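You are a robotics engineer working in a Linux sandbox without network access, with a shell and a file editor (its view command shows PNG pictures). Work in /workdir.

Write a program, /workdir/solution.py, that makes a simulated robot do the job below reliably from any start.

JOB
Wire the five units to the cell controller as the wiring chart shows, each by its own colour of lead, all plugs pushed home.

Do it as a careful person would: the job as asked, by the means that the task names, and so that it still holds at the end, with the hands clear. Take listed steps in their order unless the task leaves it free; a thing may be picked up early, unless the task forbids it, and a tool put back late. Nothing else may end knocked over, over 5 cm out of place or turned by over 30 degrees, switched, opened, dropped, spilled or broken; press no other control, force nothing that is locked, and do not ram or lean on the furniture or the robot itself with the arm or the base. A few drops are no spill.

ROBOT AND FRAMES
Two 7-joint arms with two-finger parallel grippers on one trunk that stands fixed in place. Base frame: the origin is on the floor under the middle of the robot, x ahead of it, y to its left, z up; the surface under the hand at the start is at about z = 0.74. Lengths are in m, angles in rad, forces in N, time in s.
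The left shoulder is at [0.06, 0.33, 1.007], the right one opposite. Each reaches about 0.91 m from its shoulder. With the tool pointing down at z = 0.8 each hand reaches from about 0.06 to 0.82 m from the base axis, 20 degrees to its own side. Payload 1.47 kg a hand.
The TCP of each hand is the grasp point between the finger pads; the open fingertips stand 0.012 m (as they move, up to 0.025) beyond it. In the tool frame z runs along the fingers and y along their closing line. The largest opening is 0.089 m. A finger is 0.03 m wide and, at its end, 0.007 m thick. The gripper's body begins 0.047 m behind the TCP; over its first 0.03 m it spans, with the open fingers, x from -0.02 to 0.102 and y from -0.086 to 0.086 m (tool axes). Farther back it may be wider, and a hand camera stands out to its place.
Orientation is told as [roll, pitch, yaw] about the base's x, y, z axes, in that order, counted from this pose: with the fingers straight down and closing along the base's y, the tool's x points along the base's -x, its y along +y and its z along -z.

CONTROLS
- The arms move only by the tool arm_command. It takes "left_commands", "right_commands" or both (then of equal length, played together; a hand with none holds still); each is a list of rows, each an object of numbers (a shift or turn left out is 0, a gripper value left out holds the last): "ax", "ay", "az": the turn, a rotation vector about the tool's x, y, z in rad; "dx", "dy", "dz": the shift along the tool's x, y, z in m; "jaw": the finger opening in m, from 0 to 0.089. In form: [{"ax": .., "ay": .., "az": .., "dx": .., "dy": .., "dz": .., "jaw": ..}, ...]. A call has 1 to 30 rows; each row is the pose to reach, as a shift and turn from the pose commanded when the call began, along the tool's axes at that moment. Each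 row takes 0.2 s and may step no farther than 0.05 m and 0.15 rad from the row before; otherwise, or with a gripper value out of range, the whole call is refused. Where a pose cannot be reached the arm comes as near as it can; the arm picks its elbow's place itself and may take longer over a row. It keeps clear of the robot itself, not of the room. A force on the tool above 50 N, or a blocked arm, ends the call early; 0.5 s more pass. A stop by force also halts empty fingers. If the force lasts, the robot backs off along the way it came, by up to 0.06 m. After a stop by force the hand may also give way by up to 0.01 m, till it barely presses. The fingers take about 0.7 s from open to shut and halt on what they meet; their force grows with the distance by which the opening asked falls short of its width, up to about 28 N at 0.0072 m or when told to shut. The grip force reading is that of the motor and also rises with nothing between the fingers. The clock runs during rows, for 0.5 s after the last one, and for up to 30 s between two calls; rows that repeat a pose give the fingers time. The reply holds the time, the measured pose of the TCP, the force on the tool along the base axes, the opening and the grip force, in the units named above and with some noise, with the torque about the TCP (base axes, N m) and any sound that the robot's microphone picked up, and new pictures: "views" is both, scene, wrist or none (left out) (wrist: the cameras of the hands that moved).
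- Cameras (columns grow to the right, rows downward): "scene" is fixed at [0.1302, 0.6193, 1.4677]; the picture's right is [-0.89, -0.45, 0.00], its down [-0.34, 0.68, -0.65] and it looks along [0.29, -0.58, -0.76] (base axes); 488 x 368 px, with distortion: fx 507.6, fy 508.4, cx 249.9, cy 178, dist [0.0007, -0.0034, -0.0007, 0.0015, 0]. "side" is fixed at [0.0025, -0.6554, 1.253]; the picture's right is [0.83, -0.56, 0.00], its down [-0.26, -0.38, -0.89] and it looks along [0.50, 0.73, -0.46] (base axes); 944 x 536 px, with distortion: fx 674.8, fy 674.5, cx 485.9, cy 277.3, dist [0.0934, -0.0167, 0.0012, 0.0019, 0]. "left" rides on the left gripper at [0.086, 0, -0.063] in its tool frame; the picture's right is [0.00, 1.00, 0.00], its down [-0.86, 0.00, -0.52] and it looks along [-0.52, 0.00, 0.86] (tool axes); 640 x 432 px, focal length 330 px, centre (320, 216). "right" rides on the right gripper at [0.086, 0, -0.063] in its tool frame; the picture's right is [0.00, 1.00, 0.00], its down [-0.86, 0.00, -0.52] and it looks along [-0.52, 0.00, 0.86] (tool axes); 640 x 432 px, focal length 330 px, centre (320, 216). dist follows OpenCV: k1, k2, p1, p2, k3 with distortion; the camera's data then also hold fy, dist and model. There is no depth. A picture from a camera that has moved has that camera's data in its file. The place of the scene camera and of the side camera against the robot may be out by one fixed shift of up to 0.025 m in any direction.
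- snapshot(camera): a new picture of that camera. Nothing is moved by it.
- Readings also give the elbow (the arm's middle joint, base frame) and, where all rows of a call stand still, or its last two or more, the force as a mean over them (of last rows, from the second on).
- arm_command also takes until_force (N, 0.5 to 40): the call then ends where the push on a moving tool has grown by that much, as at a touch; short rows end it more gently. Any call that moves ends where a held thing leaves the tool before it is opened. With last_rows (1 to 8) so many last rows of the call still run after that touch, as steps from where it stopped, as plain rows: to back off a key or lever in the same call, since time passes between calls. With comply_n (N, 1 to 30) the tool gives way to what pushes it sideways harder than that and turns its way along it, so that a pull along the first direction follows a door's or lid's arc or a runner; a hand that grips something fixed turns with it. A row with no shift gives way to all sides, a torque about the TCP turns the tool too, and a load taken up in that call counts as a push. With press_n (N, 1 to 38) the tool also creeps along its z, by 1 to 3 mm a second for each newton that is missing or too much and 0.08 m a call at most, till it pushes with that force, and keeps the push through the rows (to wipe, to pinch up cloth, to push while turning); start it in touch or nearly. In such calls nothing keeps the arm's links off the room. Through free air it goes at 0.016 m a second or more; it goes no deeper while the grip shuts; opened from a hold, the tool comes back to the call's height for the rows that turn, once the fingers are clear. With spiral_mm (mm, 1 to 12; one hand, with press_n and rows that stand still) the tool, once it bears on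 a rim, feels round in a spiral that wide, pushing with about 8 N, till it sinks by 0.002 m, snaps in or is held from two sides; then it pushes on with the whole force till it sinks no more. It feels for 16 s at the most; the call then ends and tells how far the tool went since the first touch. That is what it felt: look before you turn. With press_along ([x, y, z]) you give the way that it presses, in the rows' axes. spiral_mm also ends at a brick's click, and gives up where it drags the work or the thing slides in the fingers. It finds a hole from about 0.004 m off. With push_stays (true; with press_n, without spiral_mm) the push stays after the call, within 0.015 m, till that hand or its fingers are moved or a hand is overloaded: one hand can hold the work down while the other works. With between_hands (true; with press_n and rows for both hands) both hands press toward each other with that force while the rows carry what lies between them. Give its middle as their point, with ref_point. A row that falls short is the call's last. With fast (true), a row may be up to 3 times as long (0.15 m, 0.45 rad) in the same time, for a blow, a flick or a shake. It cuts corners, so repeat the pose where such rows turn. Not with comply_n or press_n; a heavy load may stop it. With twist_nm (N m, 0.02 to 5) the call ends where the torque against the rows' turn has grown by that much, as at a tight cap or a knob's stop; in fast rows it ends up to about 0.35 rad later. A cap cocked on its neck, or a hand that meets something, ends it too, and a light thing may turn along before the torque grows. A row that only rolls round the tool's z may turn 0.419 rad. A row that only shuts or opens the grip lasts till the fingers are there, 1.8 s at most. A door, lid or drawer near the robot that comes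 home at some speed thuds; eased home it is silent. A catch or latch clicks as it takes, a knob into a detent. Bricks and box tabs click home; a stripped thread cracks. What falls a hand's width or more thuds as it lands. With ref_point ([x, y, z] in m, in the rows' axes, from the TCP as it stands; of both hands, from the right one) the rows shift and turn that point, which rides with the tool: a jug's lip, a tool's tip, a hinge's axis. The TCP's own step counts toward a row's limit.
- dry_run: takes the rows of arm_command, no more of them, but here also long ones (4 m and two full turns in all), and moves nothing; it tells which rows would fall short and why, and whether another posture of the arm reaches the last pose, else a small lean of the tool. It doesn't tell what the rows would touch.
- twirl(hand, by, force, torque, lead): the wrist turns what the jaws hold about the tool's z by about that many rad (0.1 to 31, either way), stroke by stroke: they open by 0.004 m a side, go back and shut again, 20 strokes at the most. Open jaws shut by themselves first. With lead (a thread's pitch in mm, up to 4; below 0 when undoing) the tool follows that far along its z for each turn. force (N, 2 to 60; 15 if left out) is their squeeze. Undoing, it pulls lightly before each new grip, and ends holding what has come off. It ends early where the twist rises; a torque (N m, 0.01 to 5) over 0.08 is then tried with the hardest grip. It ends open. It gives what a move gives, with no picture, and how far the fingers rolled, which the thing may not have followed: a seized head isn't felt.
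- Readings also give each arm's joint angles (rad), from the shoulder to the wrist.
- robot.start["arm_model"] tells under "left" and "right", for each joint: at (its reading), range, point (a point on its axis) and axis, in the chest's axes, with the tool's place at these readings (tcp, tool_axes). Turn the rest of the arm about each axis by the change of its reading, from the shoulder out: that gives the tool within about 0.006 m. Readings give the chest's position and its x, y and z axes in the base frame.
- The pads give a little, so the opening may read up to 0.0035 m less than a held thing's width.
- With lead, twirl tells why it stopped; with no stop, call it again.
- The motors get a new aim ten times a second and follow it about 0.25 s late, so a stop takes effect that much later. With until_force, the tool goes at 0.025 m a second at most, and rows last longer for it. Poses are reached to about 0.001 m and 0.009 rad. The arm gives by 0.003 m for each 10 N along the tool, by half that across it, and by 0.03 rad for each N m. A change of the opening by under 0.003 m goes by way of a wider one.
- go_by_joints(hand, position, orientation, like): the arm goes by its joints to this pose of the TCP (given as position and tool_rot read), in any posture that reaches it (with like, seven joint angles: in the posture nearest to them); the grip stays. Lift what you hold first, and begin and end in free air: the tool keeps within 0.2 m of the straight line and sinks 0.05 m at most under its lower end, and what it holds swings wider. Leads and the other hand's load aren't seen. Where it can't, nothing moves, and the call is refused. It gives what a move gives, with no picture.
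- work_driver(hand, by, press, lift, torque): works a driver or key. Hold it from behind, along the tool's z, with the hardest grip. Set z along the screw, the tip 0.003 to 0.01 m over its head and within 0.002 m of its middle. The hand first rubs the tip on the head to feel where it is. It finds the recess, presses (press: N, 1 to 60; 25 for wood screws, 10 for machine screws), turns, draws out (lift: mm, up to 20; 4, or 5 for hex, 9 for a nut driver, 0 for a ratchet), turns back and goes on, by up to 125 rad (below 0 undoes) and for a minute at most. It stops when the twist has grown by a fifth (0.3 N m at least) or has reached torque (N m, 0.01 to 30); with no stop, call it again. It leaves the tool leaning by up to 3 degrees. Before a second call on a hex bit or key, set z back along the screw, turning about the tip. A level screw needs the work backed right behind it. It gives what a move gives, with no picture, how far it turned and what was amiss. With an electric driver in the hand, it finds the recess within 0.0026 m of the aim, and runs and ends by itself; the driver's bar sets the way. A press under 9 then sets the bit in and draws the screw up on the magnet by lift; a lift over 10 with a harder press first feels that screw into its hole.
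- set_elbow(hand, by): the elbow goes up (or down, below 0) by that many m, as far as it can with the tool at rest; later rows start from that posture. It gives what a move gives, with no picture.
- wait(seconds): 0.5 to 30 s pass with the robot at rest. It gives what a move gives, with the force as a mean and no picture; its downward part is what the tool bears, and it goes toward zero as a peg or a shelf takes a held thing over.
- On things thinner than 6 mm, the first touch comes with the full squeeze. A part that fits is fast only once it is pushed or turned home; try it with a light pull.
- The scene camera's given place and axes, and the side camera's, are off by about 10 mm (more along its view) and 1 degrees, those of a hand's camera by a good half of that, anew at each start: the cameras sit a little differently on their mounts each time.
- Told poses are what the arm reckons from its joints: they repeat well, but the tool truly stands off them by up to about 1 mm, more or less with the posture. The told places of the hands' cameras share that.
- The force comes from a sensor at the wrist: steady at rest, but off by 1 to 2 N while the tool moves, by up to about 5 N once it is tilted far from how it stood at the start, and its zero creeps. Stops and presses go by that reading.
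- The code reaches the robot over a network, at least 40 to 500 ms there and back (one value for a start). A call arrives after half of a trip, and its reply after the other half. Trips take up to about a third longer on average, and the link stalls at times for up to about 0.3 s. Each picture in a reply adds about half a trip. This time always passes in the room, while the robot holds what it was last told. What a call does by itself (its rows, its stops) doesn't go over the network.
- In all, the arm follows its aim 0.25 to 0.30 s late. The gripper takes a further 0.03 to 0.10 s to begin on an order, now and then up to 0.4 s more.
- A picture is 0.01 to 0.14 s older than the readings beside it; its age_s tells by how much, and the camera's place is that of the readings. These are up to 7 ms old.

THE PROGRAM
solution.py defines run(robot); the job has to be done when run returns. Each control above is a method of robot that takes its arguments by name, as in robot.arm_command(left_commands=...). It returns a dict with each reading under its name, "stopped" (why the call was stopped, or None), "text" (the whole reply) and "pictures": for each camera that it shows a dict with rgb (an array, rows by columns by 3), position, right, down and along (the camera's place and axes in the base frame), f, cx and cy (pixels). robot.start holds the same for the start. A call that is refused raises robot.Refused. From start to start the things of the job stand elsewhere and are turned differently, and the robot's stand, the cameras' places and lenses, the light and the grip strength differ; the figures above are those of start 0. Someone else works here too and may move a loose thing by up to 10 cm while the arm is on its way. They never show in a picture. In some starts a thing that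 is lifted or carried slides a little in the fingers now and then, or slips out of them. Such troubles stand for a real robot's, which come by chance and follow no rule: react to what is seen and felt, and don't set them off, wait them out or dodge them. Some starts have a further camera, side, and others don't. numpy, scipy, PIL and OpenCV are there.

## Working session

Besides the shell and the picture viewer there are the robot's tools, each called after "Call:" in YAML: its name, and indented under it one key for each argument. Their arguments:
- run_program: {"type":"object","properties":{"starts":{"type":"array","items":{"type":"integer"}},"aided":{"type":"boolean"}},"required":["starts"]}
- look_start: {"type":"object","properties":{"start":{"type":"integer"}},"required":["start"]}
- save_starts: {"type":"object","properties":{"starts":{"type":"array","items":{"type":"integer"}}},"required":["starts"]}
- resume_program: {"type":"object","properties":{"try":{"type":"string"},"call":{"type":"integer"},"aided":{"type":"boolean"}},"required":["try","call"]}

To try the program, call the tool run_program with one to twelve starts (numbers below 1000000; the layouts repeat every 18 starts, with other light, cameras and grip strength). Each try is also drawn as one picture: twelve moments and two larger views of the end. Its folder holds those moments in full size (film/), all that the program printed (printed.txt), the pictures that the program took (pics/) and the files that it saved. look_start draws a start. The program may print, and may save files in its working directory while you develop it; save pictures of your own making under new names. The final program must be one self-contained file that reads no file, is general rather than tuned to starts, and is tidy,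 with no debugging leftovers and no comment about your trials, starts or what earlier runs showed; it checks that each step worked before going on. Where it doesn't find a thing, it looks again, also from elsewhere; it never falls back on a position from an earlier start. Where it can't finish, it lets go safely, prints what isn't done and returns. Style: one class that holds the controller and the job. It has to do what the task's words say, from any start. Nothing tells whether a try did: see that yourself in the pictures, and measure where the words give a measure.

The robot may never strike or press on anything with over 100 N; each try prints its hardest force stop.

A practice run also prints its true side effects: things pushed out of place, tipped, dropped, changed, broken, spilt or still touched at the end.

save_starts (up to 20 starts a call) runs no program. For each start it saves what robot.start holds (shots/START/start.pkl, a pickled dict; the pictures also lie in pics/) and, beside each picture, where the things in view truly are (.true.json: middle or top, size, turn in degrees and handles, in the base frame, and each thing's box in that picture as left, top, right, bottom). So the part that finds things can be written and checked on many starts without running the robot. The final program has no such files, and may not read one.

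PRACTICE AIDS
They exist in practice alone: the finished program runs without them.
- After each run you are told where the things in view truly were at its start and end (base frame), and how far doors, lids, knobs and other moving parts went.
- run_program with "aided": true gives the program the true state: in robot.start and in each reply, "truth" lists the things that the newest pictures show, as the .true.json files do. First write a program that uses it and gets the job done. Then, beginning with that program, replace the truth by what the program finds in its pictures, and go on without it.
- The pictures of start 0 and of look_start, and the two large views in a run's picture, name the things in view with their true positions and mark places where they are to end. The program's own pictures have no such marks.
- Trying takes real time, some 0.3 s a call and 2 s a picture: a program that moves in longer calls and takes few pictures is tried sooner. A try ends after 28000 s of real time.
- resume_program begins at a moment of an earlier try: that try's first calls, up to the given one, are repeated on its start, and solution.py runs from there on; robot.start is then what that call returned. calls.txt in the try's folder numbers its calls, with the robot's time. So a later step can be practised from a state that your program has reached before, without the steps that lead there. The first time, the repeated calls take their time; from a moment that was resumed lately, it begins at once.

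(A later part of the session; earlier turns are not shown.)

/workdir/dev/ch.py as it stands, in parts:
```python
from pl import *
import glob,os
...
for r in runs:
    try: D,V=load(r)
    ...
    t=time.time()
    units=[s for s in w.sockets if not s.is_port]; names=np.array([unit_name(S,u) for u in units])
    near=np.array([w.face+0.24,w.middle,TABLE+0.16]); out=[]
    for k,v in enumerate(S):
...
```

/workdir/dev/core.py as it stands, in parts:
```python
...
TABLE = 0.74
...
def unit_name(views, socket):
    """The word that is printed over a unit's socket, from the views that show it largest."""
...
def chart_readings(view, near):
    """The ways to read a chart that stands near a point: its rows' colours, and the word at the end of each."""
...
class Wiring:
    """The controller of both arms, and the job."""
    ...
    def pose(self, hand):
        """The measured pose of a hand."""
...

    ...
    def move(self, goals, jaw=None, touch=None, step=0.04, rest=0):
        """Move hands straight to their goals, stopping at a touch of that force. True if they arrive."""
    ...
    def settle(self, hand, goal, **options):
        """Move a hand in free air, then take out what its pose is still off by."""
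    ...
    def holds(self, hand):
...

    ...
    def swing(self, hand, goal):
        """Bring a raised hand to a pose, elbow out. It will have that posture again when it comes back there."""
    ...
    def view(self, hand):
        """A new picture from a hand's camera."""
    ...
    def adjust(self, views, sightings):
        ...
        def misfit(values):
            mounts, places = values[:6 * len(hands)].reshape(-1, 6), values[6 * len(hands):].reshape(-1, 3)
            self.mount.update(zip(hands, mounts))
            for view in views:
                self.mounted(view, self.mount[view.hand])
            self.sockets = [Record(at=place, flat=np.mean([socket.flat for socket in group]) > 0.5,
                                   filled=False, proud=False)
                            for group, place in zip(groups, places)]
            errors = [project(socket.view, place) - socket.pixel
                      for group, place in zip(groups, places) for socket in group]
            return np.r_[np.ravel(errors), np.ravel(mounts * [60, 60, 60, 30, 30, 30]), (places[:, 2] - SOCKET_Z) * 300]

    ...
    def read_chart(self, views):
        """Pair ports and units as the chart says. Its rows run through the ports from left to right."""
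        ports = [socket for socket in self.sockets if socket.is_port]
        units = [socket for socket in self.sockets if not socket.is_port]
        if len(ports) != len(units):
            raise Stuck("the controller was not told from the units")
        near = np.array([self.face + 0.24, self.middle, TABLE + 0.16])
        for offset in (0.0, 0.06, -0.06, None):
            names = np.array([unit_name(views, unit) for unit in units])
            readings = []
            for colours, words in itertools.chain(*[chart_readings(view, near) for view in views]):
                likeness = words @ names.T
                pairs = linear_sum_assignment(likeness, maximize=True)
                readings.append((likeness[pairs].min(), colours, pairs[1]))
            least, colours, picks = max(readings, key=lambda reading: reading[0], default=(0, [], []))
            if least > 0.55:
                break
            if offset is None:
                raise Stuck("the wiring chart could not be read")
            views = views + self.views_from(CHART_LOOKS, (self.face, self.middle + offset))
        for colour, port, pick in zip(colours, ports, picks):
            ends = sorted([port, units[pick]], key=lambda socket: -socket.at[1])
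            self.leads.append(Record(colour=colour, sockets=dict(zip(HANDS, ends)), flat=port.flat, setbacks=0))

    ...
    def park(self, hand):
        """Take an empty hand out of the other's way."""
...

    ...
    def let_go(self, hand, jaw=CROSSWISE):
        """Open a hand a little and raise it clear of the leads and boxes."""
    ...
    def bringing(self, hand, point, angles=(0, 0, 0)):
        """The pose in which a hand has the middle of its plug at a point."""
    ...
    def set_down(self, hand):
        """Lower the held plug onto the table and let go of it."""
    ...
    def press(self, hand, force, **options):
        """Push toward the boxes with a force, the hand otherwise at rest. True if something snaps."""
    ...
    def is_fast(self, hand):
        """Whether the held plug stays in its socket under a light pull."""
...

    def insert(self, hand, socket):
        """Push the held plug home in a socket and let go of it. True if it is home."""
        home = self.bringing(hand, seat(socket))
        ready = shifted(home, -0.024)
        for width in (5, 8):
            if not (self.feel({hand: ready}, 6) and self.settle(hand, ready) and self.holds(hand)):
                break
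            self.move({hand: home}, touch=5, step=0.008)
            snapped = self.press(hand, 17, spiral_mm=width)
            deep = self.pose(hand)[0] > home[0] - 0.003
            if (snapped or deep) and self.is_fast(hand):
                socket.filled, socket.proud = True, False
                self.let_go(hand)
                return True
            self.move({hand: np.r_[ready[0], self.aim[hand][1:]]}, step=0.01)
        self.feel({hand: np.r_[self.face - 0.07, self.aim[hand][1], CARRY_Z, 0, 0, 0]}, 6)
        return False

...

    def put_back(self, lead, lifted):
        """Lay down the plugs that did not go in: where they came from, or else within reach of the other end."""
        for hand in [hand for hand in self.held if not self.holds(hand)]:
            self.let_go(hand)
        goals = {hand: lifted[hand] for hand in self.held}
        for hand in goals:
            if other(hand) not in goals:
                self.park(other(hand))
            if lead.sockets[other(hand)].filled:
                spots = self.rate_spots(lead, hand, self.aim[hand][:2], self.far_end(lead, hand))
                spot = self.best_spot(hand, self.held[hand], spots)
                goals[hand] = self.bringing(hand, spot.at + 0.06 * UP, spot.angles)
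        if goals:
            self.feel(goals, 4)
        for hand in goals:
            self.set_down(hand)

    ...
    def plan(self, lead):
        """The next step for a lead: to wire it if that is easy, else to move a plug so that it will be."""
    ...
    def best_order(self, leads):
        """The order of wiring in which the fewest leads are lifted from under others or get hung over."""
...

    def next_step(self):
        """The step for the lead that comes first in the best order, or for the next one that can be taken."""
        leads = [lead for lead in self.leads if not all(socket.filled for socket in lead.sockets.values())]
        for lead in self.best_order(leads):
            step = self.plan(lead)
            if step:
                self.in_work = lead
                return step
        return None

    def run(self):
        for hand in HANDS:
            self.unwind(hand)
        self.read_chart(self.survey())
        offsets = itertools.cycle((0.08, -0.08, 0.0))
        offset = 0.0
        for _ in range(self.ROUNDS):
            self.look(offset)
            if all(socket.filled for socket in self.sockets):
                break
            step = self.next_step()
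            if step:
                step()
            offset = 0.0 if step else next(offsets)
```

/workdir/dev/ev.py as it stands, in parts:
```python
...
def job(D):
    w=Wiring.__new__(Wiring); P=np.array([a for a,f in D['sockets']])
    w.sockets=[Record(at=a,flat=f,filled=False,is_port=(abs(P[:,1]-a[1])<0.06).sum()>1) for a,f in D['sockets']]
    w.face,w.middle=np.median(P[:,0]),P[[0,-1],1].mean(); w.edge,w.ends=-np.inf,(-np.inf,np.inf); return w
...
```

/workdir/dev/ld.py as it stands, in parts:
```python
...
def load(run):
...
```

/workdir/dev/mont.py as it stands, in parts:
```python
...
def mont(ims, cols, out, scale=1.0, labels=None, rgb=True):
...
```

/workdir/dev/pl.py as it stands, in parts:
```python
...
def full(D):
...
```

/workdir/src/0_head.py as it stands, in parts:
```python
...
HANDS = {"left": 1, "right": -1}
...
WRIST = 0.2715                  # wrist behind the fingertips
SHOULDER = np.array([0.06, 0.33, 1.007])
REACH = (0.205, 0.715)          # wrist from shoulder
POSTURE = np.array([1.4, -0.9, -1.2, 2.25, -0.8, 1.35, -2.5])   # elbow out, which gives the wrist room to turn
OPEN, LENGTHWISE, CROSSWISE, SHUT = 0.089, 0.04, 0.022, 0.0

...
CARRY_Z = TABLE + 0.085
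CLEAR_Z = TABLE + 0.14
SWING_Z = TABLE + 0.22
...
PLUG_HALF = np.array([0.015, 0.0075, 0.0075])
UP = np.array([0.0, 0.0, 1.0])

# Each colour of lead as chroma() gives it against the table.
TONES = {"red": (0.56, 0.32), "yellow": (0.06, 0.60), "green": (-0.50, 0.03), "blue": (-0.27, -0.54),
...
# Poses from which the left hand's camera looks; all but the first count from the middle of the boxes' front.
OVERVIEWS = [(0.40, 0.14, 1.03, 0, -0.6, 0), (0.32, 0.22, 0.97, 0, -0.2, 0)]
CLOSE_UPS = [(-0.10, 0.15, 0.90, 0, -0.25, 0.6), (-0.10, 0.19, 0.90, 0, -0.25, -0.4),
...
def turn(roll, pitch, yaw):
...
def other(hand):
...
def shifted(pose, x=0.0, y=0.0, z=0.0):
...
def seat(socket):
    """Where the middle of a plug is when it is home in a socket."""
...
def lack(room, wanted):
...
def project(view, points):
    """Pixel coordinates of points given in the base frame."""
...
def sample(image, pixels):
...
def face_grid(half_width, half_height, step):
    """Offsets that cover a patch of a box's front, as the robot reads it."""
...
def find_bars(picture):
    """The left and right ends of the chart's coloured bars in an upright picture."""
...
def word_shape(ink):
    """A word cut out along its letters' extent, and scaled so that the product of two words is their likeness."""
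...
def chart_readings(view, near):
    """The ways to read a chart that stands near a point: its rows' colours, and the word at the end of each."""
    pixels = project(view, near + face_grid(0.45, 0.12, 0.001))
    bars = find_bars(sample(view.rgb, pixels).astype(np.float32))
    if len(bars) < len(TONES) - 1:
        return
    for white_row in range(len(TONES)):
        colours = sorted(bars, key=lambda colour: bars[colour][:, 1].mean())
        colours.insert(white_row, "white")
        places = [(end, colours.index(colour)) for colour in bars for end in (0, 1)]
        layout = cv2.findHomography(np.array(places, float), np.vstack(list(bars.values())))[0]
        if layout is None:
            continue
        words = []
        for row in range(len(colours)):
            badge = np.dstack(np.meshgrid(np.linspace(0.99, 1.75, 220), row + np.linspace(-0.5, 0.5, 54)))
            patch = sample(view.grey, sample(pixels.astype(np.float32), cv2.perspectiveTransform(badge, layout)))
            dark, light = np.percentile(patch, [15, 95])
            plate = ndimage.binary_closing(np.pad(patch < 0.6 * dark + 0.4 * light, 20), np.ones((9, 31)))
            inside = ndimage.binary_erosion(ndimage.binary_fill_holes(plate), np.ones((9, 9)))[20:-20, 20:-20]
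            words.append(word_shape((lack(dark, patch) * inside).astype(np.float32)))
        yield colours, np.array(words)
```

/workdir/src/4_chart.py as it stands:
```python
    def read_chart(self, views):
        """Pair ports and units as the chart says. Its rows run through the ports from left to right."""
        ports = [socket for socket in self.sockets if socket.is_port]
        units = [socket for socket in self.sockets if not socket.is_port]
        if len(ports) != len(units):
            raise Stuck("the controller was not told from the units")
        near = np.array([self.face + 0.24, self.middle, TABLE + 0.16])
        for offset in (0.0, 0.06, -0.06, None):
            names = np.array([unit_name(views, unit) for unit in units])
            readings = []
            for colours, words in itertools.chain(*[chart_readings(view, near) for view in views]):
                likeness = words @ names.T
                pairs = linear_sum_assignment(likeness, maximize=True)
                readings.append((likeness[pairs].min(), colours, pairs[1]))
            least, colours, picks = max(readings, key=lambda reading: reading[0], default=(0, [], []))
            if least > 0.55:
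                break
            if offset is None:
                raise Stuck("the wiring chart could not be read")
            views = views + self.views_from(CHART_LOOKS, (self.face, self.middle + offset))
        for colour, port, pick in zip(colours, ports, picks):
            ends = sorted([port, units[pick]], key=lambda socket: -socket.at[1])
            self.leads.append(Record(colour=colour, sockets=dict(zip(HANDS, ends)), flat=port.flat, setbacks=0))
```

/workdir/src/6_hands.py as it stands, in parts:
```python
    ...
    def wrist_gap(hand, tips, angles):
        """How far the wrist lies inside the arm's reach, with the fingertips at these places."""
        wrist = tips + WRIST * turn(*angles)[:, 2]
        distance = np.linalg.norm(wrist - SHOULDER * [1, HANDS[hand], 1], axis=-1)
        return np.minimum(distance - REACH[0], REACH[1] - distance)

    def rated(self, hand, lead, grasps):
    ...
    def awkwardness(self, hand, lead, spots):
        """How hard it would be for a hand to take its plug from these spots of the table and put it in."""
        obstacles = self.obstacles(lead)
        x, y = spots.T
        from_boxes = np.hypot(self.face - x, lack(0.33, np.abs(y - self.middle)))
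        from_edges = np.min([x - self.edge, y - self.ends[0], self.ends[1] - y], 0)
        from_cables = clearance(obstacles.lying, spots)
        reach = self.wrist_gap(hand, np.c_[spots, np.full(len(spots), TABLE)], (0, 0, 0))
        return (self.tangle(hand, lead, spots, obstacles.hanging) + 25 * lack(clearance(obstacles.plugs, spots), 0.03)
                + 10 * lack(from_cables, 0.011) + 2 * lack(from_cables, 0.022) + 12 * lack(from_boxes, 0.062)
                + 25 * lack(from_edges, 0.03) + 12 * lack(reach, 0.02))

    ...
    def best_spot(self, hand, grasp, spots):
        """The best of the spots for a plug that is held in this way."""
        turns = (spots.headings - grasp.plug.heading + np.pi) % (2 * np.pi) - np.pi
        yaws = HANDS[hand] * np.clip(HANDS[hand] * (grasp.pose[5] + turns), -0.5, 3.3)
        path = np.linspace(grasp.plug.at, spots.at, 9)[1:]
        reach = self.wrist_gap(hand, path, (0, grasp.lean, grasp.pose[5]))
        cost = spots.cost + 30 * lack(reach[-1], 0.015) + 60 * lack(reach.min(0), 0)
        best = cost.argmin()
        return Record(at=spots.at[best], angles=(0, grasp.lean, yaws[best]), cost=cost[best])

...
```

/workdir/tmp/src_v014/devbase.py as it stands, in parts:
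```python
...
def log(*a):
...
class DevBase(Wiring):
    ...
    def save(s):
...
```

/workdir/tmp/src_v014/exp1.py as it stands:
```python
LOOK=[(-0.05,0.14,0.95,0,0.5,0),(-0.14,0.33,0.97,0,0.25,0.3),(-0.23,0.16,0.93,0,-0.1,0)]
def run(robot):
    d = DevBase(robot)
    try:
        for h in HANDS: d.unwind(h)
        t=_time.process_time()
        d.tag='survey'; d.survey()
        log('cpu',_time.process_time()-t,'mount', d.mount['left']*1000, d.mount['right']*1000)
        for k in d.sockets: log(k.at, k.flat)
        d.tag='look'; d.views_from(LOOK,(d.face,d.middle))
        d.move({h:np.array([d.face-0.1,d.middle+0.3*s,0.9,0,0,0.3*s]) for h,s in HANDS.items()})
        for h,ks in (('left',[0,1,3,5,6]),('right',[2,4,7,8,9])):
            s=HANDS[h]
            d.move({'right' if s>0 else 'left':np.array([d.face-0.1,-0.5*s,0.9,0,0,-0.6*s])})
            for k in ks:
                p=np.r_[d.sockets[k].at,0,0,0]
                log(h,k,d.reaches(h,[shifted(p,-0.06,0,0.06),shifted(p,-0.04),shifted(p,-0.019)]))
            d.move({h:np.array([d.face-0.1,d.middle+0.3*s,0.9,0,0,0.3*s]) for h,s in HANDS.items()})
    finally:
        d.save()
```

View /workdir/tmp/a.png

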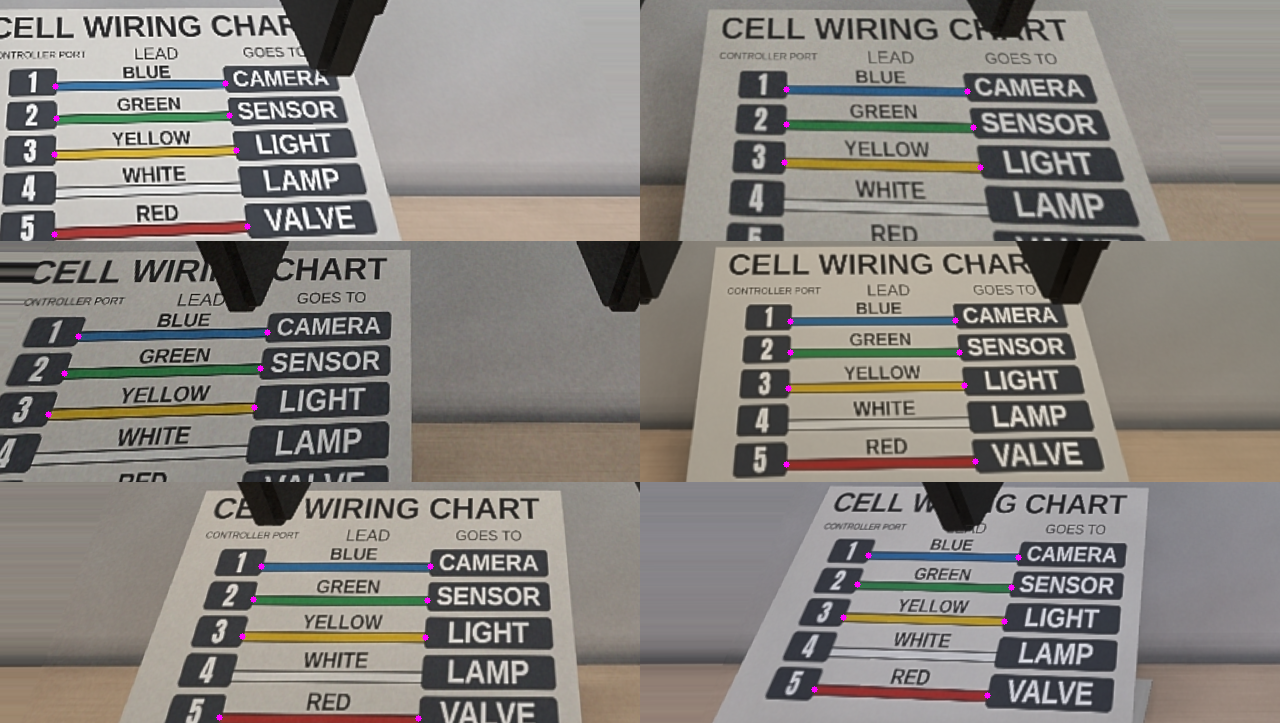

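```bash
cd /workdir && python3 - <<'E'
def sub(p,a,b):
    s=open(p).read(); assert s.count(a)==1,(p,a,s.count(a)); open(p,'w').write(s.replace(a,b))
H='src/0_head.py'
sub(H,'face_grid(0.45, 0.12, 0.001)','face_grid(0.5, 0.19, 0.001)')
sub(H,'''        places = [(end, colours.index(colour)) for colour in bars for end in (0, 1)]
        layout = cv2.findHomography(np.array(places, float), np.vstack(list(bars.values())))[0]
        if layout is None:
            continue
''','''        places = np.array([[(end, colours.index(colour)) for colour in bars for end in (0.0, 1.0)]])
        ends = np.vstack(list(bars.values()))
        layout = cv2.findHomography(places, ends)[0]
        if layout is None or np.abs(cv2.perspectiveTransform(places, layout) - ends).max() > 2.5:
            continue
''')
sub('src/4_chart.py','TABLE + 0.16','TABLE + 0.11')
sub('dev/ch.py','TABLE+0.16','TABLE+0.11')
E
./build.sh exp3.py && cd dev && python3 ch.py
```

```text
1240 ../solution.py
008_start11 0.8s 0:OK -0.05/0.24/0.00 1:OK 0.84/0.21/0.00
008_start15 0.7s 0:OK 0.12/0.22/0.00 1:bgywr12403 0.04/0.11/0.00
008_start7 0.7s 0:OK 0.02/0.16/0.00 1:OK 0.78/0.21/0.00
009_start15 0.7s 0:OK 0.05/0.21/0.00 1:OK -0.08/0.11/0.00
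009_start7 0.7s 0:OK 0.18/0.25/0.00 1:OK 0.80/0.20/0.00
011_start0 0.7s 0:bgywr02413 -0.07/0.06/0.00 1:bgywr20413 -0.03/0.14/0.00
011_start10 0.7s 0:bgywr10423 -0.02/0.09/0.00
011_start11 0.7s 0:OK 0.06/0.26/0.00 1:OK 0.83/0.21/0.00
011_start12 0.7s 0:OK 0.04/0.13/0.00 1:bgywr01423 0.00/0.07/0.00
011_start7 0.7s 0:OK -0.06/0.14/0.00 1:OK 0.82/0.19/0.00
012_start14 0.8s 0:bgywr02413 -0.06/0.09/0.00 1:bgywr20413 -0.04/0.17/0.00
012_start4 0.8s 0:bgywr01423 -0.07/0.07/0.00 1:OK 0.08/0.16/0.00
013_start14 0.8s 0:OK -0.07/0.07/0.00 1:bgywr02413 -0.06/0.18/0.00
013_start4 0.8s 0:bgywr01423 -0.06/0.07/0.00 1:OK 0.35/0.16/0.00
014_start0 0.7s 0:bgywr02413 -0.07/0.09/0.00 1:bgywr20413 -0.04/0.12/0.00
014_start10 0.7s 0:bgywr10423 -0.00/0.08/0.00
014_start12 0.7s 0:bgywr01243 -0.12/0.23/0.00 1:OK -0.03/0.06/0.00
014_start14 0.8s 0:bgywr02413 -0.08/0.07/0.00 1:bgywr02413 -0.07/0.07/0.00
014_start4 0.7s 0:bgywr01423 -0.06/0.07/0.00 1:OK 0.87/0.17/0.00
014_start7 0.8s 0:OK 0.03/0.17/0.00 1:OK 0.82/0.21/0.00
```

```bash
cd /workdir/dev && cat > ch2.py <<'E'
from pl import *
import core
ims=[]; ws=core.word_shape
def spy(ink):
    t=np.zeros((64,224),np.uint8); a=(ink/max(ink.max(),1)*255).astype(np.uint8); t[:a.shape[0],:a.shape[1]]=a; t[-1]=128; t[:,-1]=128; ims.append(t); return ws(ink)
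core.word_shape=spy
for r,k in (('014_start4',0),('014_start12',0),('014_start14',1),('011_start11',0),('011_start0',1),('008_start15',1)):
    D,V=load(r); w=full(D); v=V[k]
    list(chart_readings(v,np.array([w.face+0.24,w.middle,TABLE+0.11])))
for r in ('014_start12','014_start0'):
    D,V=load(r); w=full(D)
    n=len(ims); L=[]
    for u in w.sockets:
        if not u.is_port:
            unit_name(V[:12],u); L.append((ims[n:]+[ims[0]*0]*3)[:3]); del ims[n:]
    ims+=[x[k] for k in range(3) for x in L]
mont(ims,5,'/workdir/tmp/a.png',1.0)
E
python3 ch2.py
```

```text
(no output)
```

View /workdir/tmp/a.png

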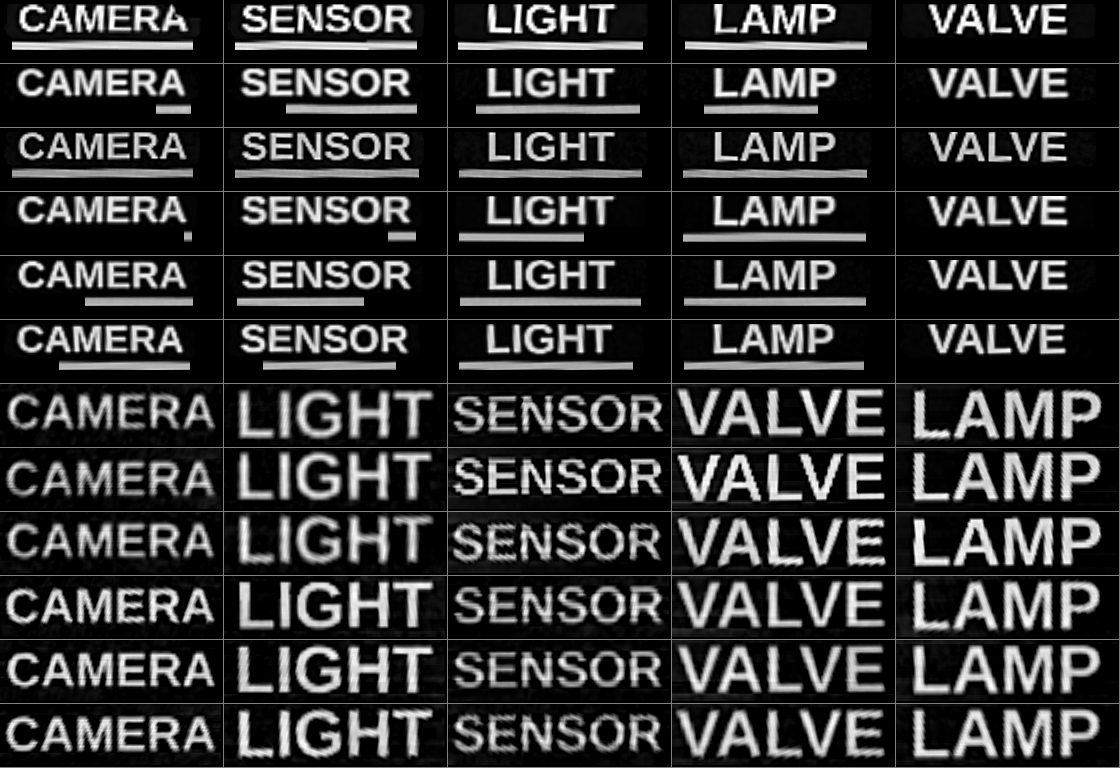

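```bash
cd /workdir && python3 - <<'E'
H='src/0_head.py'
s=open(H).read()
a=s.index('            badge = np.dstack('); b=s.index('        yield colours')
s=s[:a]+'''            badge = np.dstack(np.meshgrid(np.linspace(1.03, 1.67, 190), row + np.linspace(-0.52, 0.18, 40)))
            patch = sample(view.grey, sample(pixels.astype(np.float32), cv2.perspectiveTransform(badge, layout)))
            words.append(word_shape(lack(np.percentile(patch, 30), patch).astype(np.float32)))
'''+s[b:]
open(H,'w').write(s)
E
./build.sh exp3.py && cd dev && python3 ch.py
```

```text
1237 ../solution.py
008_start11 0.8s 0:OK 0.86/0.18/0.00 1:OK 0.88/0.21/0.00
008_start15 0.7s 0:OK 0.83/0.22/0.00 1:OK 0.80/0.20/0.00
008_start7 0.7s 0:OK 0.78/0.18/0.00 1:OK 0.81/0.20/0.00
009_start15 0.7s 0:OK 0.74/0.21/0.00 1:OK 0.73/0.20/0.00
009_start7 0.7s 0:OK 0.82/0.20/0.00 1:OK 0.83/0.19/0.00
011_start0 0.7s 0:OK 0.97/0.18/0.00 1:OK 0.93/0.20/0.00
011_start10 0.7s 0:OK 0.70/0.19/0.00
011_start11 0.7s 0:OK 0.86/0.18/0.00 1:OK 0.88/0.21/0.00
011_start12 0.6s 0:OK 0.88/0.17/0.00 1:OK 0.92/0.17/0.00
011_start7 0.7s 0:OK 0.78/0.19/0.00 1:OK 0.81/0.20/0.00
012_start14 0.7s 0:OK 0.96/0.19/0.00 1:OK 0.91/0.19/0.00
012_start4 0.7s 0:OK 0.90/0.15/0.00 1:OK 0.90/0.18/0.00
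013_start14 0.7s 0:OK 0.95/0.20/0.00 1:OK 0.94/0.23/0.00
013_start4 0.7s 0:OK 0.88/0.15/0.00 1:OK 0.92/0.18/0.00
014_start0 0.7s 0:OK 0.94/0.17/0.00 1:OK 0.93/0.20/0.00
014_start10 0.7s 0:OK 0.71/0.17/0.00
014_start12 0.7s 0:OK 0.94/0.18/0.00 1:OK 0.92/0.17/0.00
014_start14 0.7s 0:OK 0.93/0.17/0.00 1:OK 0.92/0.20/0.00
014_start4 0.7s 0:OK 0.90/0.15/0.00 1:OK 0.71/0.17/0.00
014_start7 0.7s 0:OK 0.80/0.20/0.00 1:OK 0.83/0.21/0.00
```

```bash
cd /workdir/dev && python3 - <<'E'
from pl import *
for r in ('008_start11','008_start15','011_start0','011_start10','011_start12','012_start14','014_start4','014_start10','014_start7'):
    D,V=load(r); w=full(D); out=[]
    for v in V[:2]:
        near=np.array([w.face+0.24,w.middle,TABLE+0.11])
        bars=find_bars(sample(v.rgb,project(v,near+face_grid(0.5,0.19,0.001))).astype(np.float32)); R=[]
        if len(bars)<4: out.append(list(bars)); continue
        for wr in range(5):
            c=sorted(bars,key=lambda k:bars[k][:,1].mean()); c.insert(wr,'white')
            P=np.array([[(e,c.index(k)) for k in bars for e in (0.,1.)]]); E=np.vstack(list(bars.values()))
            Hm=cv2.findHomography(P,E)[0]; R.append(round(float(np.abs(cv2.perspectiveTransform(P,Hm)-E).max()),1))
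        out.append(R)
    print(r,out)
D,V=load('014_start10'); mont([V[0].rgb[::-1,::-1],V[1].rgb[::-1,::-1]],2,'/workdir/tmp/a.png',1.0)
E
```

```text
008_start11 [[13.4, 16.1, 23.2, 0.8, 13.4], [13.2, 17.7, 23.2, 1.1, 13.2]]
008_start15 [[12.9, 15.0, 22.7, 1.2, 12.9], [12.6, 17.8, 22.7, 0.7, 12.6]]
011_start0 [[14.4, 17.5, 25.4, 0.5, 14.4], [14.0, 17.6, 25.1, 0.8, 14.0]]
011_start10 [[13.3, 16.4, 23.3, 0.8, 13.3], [12.4, 15.8, 22.7, 6.1, 12.4]]
011_start12 [[15.4, 18.2, 27.2, 0.6, 15.4], [15.0, 20.4, 27.2, 0.9, 15.0]]
012_start14 [[15.5, 18.0, 27.7, 0.3, 15.5], [15.5, 20.7, 27.5, 0.5, 15.5]]
014_start4 [[13.7, 16.2, 24.2, 1.0, 13.7], [13.8, 18.0, 23.9, 1.1, 13.8]]
014_start10 [[13.3, 16.4, 23.2, 0.8, 13.3], [12.5, 15.7, 22.7, 6.1, 12.5]]
014_start7 [[13.6, 16.8, 24.0, 0.8, 13.6], [13.5, 16.6, 24.2, 0.9, 13.5]]
```

View /workdir/tmp/a.png

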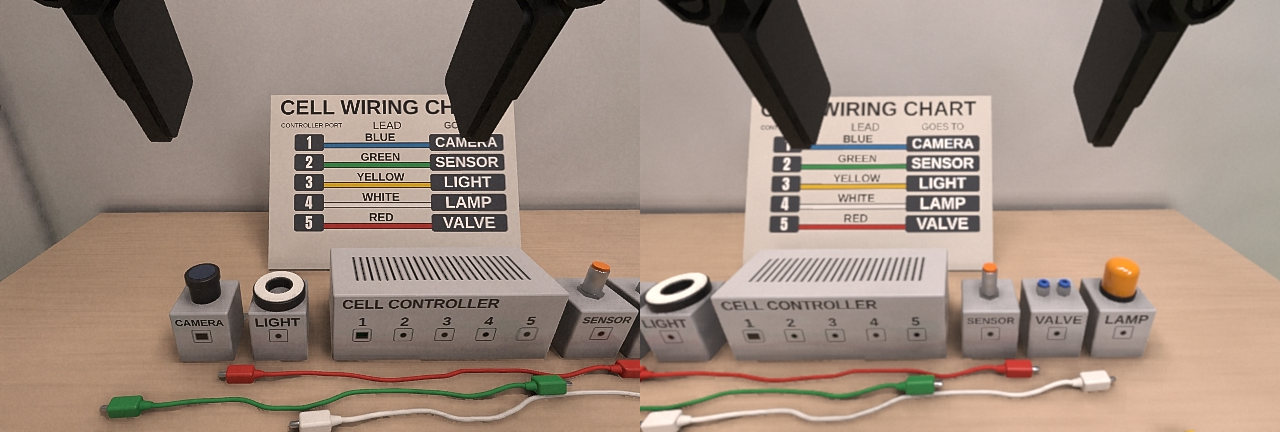

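```bash
cd /workdir && python3 - <<'E'
def sub(p,a,b):
    s=open(p).read(); assert s.count(a)==1,(p,a,s.count(a)); open(p,'w').write(s.replace(a,b))
H,V,M,T,N,J='src/0_head.py','src/1_vision.py','src/2_motion.py','src/5_table.py','src/6_hands.py','src/7_job.py'
sub(H,'(0.40, 0.14, 1.03, 0, -0.6, 0)','(0.40, 0.14, 1.03, 0, -0.68, 0)')
sub(H,'- ends).max() > 2.5:','- ends).max() > 4:')
sub(H,'UP = np.array([0.0, 0.0, 1.0])\n','UP = np.array([0.0, 0.0, 1.0])\nROUNDS = 30\n')
sub('src/4_chart.py','least > 0.55','least > 0.5')
sub('src/3_survey.py','filled=False, proud=False)','filled=False, proud=False, pushes=0)')
s=open(N).read()
a=s.index('    def insert(')
s=s[:a]+'''    def push_in(self, hand, socket, spiral):
        """Push the held plug home from right before its socket and let go. If it does not hold, draw it back."""
        home = self.bringing(hand, seat(socket))
        self.move({hand: home}, touch=5, step=0.008)
        snapped = self.press(hand, 17, spiral_mm=spiral)
        deep = self.pose(hand)[0] > home[0] - 0.003
        socket.filled = (snapped or deep) and self.is_fast(hand)
        if socket.filled:
            self.let_go(hand)
        else:
            self.move({hand: np.r_[home[0] - 0.024, self.aim[hand][1:]]}, step=0.01)
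        return socket.filled

    def insert(self, hand, socket):
        """Bring the held plug to its socket and put it in. True if it is home; else it is raised again."""
        ready = shifted(self.bringing(hand, seat(socket)), -0.024)
        for spiral in (5, 8):
            if not (self.feel({hand: ready}, 6) and self.settle(hand, ready) and self.holds(hand)):
                break
            if self.push_in(hand, socket, spiral):
                return True
        self.feel({hand: np.r_[self.face - 0.07, self.aim[hand][1], CARRY_Z, 0, 0, 0]}, 6)
        return False

'''
open(N,'w').write(s)
sub(J,'''    def put_back(self, lead, lifted):''','''    def push_again(self, lead, hand):
        """Grip a plug that stands proud of its socket, and push it home."""
        socket = lead.sockets[hand]
        socket.pushes += 1
        grasp = Record(plug=socket.plug, pose=np.r_[socket.plug.at - [0.004, 0, 0.004], 0, 0, 0],
                       offset=np.array([-0.004, 0, -0.004]), jaw=CROSSWISE, width=0.0152, lean=0.0)
        self.park(other(hand))
        self.swing(hand, np.r_[self.face - 0.11, grasp.pose[1], SWING_Z, 0, 0, 0])
        if not (self.move({hand: np.r_[grasp.pose[:2], CLEAR_Z, 0, 0, 0]}, jaw=grasp.jaw) and self.take(hand, grasp)):
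            self.let_go(hand)
        elif not (self.push_in(hand, socket, 3) or self.insert(hand, socket)):
            self.put_back(lead, {hand: self.aim[hand]})

    def put_back(self, lead, lifted):''')
s=open(J).read()
a=s.index('    def next_step(')
s=s[:a]+'''    def next_step(self):
        """The step for the lead that comes first in the best order, or for the next one that can be taken."""
        for lead in self.leads:
            for hand, socket in lead.sockets.items():
                if socket.filled and socket.proud and socket.pushes < 2:
                    return functools.partial(self.push_again, lead, hand)
        for lead in self.best_order(self.unwired()):
            step = self.plan(lead)
            if step:
                self.in_work = lead
                return step
        return None

    def unwired(self):
        return [lead for lead in self.leads if not all(socket.filled for socket in lead.sockets.values())]

    def work(self):
        for hand, side in HANDS.items():
            self.swing(hand, np.array([0.36, 0.22 * side, 1.0, 0, 0, 0]))
        self.read_chart(self.survey())
        for _ in range(ROUNDS):
            self.look()
            step = self.next_step()
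            if not step:
                break
            step()

    def run(self):
        """Do the job. Whatever comes of it, end with empty hands and tell what is not done."""
        try:
            self.work()
        except (Stuck, self.robot.Refused) as trouble:
            print(f"Stopped: {trouble}.")
            for hand in list(self.held):
                self.set_down(hand)
        if not self.leads:
            print("Not done: no lead is wired.")
        elif self.unwired():
            print("Not done: these leads are not wired:", ", ".join(lead.colour for lead in self.unwired()))
        else:
            print("All leads are wired as the chart shows.")
'''
open(J,'w').write(s)
open('src/9_run.py','w').write('''

def run(robot):
    Wiring(robot).run()
''')
E
cat > src/exp3.py <<'E'
class Dev(DevBase):
    def fmt(s,c,at,h,t): return '%s(%.0f,%.0f,%.0f h%.0f p%.0f)'%(c[0],(s.face-at[0])*1000,(at[1]-s.middle)*1000,(at[2]-TABLE)*1000,(np.degrees(h)+180)%360-180,t)
    def tshow(s,views,c=None):
        L=[]
        for v in views:
            for t in v.truth or []:
                if 'plug' in t['name'] and c in(None,t['name'].split()[0]) and all(q['name']!=t['name'] or np.linalg.norm(np.subtract(q['centre'],t['centre']))>0.008 for q in L): L.append(t)
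        if L: log('  TRUTH',' '.join(s.fmt(t['name'],t['centre'],np.radians(t['yaw']+90),t['tilt']-90) for t in sorted(L,key=lambda t:(t['name'],-t['centre'][1]))))
    def survey(s):
        s.tag='survey'; r=super().survey(); log('  SOCKETS',len(s.sockets),s.face,s.middle,len(r)); return r
    def read_chart(s,v):
        s.tag='chart'; super().read_chart(v); log('  CHART',[(l.colour,[[k is q for q in s.sockets].index(True) for k in l.sockets.values()]) for l in s.leads])
    def look(s,*a):
        s.tag='look'; V=super().look(*a); s.tshow(V)
        log('  FOUND',' '.join(s.fmt(p.colour,p.at,p.heading,np.degrees(p.pitch))+'%.2f'%p.match for l in sorted(s.leads,key=lambda l:l.colour) for p in sorted(l.loose,key=lambda p:-p.at[1])),'filled',''.join(str(int(k.filled)) for k in s.sockets),'over',[a[0]+b[0] for a,b in sorted(s.crossings)],'views',len(V))
        log('  SEATS',' '.join('-' if not k.filled else 'None' if not k.plug else '%.1f'%((seat(k)[0]-k.plug.at[0])*1000) for k in s.sockets))
        return V
    def next_step(s):
        st=super().next_step()
        if st and st.func.__name__=='push_again': log('== t%.0f'%s.robot.t,'push',st.args[0].colour,st.args[1])
        elif st:
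            a=st.args
            log('== t%.0f'%s.robot.t,st.func.__name__,a[0].colour,' '.join('%s %s roll %.0f lean %.2f cost %.2f %s'%(h,'end' if g.jaw>0.03 else 'side',np.degrees(g.pose[3]),g.lean,g.cost,s.fmt(g.plug.colour,g.plug.at,g.plug.heading,0)) for h,g in a[1].items()),'to %s %.2f'%(s.fmt('>',a[2].at,a[2].angles[2],0),a[2].cost) if len(a)>2 else '')
        else: log('== t%.0f end'%s.robot.t)
        return st
    def second_look(s,h,g):
        s.tag='above'; p=g.pose.copy(); r=super().second_look(h,g)
        log('  SECOND',h,r and ((g.pose-p)[:3]*1000).round(1).tolist() or None); return r
    def take(s,h,g):
        r=super().take(h,g); log('  TAKE',h,r,s.state[h+'_gripper_width'],g.offset); return r
    def put_back(s,*a):
        log('  PUTBACK'); return super().put_back(*a)
    def feel(s,g,f,**o):
        r=super().feel(g,f,**o)
        if not r and s.held and not o: log('  BLOCKED',list(g),f,[s.holds(h) for h in g])
        return r
    def push_in(s,h,k,sp):
        if s.robot.start.get('truth') is not None:
            s.tag='pre'; v=s.view(h); s.tshow([v],s.held[h].plug.colour); log('  socket',((k.at-[s.face,s.middle,TABLE])*1000).round(1))
        r=super().push_in(h,k,sp); log('  INSERT',h,r); return r
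def run(robot):
    d = Dev(robot)
    try: d.run()
    except Exception:
        import traceback; log(traceback.format_exc()); print('CRASH')
    finally: d.save()
E
./build.sh exp3.py && cd dev && sed -i 's/filled=False,is_port/filled=False,proud=False,pushes=0,is_port/' ev.py && python3 pl.py 014_start10:3:0001000100 014_start10:4:0001000100 014_start4:14:1111110101 014_start12:10:0101111111 014_start0:7:0101111111 && cd .. && python3 -m pyflakes dev/core.py 2>&1 | head
```

```text
1268 ../solution.py
014_start10:3:0001000100 5.1 0.2 ['rb', 'yb'] shift white right end r0 l-0.35 c0.08 (36,-257) to (65,-440) y0.01 c0.27
014_start10:4:0001000100 5.2 0.3 ['yb'] shift white right end r0 l-0.35 c0.08 (36,-257) to (65,-440) y0.01 c0.27Traceback (most recent call last):
  File "/workdir/dev/pl.py", line 28, in <module>
    print(a,'%.1f %.1f'%(t1-t,time.time()-t1),[a[0]+b[0] for a,b in sorted(w.crossings)],say(w,st))
                                                                                         ~~~^^^^^^
  File "/workdir/dev/pl.py", line 11, in say
    return ' '.join([st.func.__name__,a[0].colour]+['%s %s r%.0f l%.2f c%.2f %s'%(h,'end' if g.jaw>0.03 else 'side',np.degrees(g.pose[3]),g.lean,g.cost,fmt(w,g.plug.at)) for h,g in a[1].items()]+(['to %s y%.2f c%.2f'%(fmt(w,a[2].at),a[2].angles[2],a[2].cost)] if len(a)>2 else []))
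                                                                                                                                                                                     ^^^^^^^^^^
AttributeError: 'str' object has no attribute 'items'
```

```bash
cd /workdir/dev && sed -i "s/^    a=st.args/    a=st.args\n    if st.func.__name__=='push_again': return 'push %s %s'%(a[0].colour,a[1])/" pl.py && sed -i "s/say(w,st))/say(w,st),[l.colour[0]+fmt(w,p.at) for l in w.leads for p in l.loose])/" pl.py && python3 pl.py 014_start10:4:0001000100 014_start4:14:1111110101 014_start12:10:0101111111 014_start0:7:0101111111
```

```text
014_start10:4:0001000100 6.0 0.4 ['yb'] shift white right end r0 l-0.35 c0.08 (36,-257) to (65,-440) y0.01 c0.27 ['b(163,354)', 'b(203,-74)', 'y(189,108)', 'y(103,-311)', 'w(77,169)', 'w(36,-257)', 'r(214,509)', 'r(38,119)']
014_start4:14:1111110101 4.1 0.0 [] push yellow right ['r(230,396)', 'r(128,14)']
014_start12:10:0101111111 3.7 0.7 [] shift blue right side r0 l0.00 c0.29 (242,330) to (175,310) y-3.30 c0.24 ['b(242,330)', 'b(246,-102)']
014_start0:7:0101111111 3.4 0.6 [] shift blue right side r0 l0.00 c0.00 (226,-192) to (200,-240) y-1.49 c0.41 ['b(238,237)', 'b(226,-192)']
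```

```bash
cd /workdir && python3 - <<'E'
def sub(p,a,b):
    s=open(p).read(); assert s.count(a)==1,(p,a,s.count(a)); open(p,'w').write(s.replace(a,b))
H,V,M,T,N,J='src/0_head.py','src/1_vision.py','src/2_motion.py','src/5_table.py','src/6_hands.py','src/7_job.py'
sub(H,'''REACH = (0.205, 0.715)          # wrist from shoulder
''','''REACH = (0.205, 0.715)          # wrist from shoulder
TWIST = (-0.75, 5.7)            # a hand's outward yaw against its arm
''')
sub(N,'''        """How far the wrist lies inside the arm's reach, with the fingertips at these places."""
        wrist = tips + WRIST * turn(*angles)[:, 2]
        distance = np.linalg.norm(wrist - SHOULDER * [1, HANDS[hand], 1], axis=-1)
        return np.minimum(distance - REACH[0], REACH[1] - distance)
''','''        """How far the wrist keeps from the ends of its reach and of its twist, with the fingertips at these places."""
        arm = tips + WRIST * turn(*angles)[:, 2] - SHOULDER * [1, HANDS[hand], 1]
        distance = np.linalg.norm(arm, axis=-1)
        twist = HANDS[hand] * (angles[2] - np.arctan2(arm[..., 1], arm[..., 0]))
        return np.min([distance - REACH[0], REACH[1] - distance, 0.06 * (twist - TWIST[0]), 0.06 * (TWIST[1] - twist)], 0)
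''')
sub(N,"np.full(len(spots), TABLE)], (0, 0, 0))","np.full(len(spots), TABLE)], (0, 0, HANDS[hand] * np.pi / 2))")
sub(N,"-0.5, 3.3)","-0.5, 5.0)")
E
./build.sh exp3.py && cd dev && python3 pl.py 014_start12:10:0101111111 014_start0:7:0101111111 014_start10:0 014_start4:0 014_start14:0
```

```text
1270 ../solution.py
014_start12:10:0101111111 4.9 0.9 [] shift blue right side r0 l0.00 c0.00 (246,-102) to (220,-160) y-1.52 c0.73 ['b(242,330)', 'b(246,-102)']
014_start0:7:0101111111 4.5 0.8 [] shift blue right side r0 l0.00 c0.00 (226,-192) to (200,-240) y-1.49 c0.41 ['b(238,237)', 'b(226,-192)']
014_start10:0 6.0 0.2 ['bw', 'gr', 'gw', 'yb'] shift green right end r0 l-0.35 c0.08 (41,-72) to (70,-70) y-0.03 c0.05 ['b(163,354)', 'b(203,-74)', 'g(59,357)', 'g(41,-72)', 'y(189,108)', 'y(103,-311)', 'w(76,171)', 'w(36,-257)', 'r(22,252)', 'r(20,-178)']
014_start4:0 5.1 0.1 ['gw'] shift white left side r0 l0.00 c0.00 (116,268) to (170,490) y1.81 c0.22 ['b(223,289)', 'b(238,-140)', 'g(33,378)', 'g(15,-49)', 'y(187,280)', 'y(195,-149)', 'w(116,268)', 'w(12,-149)', 'r(136,149)', 'r(24,-264)']
014_start14:0 4.7 0.1 ['by'] shift red left end r-0 l-0.35 c0.13 (8,127) to (65,120) y0.10 c0.58 ['b(194,154)', 'b(223,-275)', 'g(123,339)', 'g(121,-88)', 'y(208,287)', 'y(193,-141)', 'w(97,257)', 'w(33,-168)', 'r(8,127)', 'r(21,-303)']
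```

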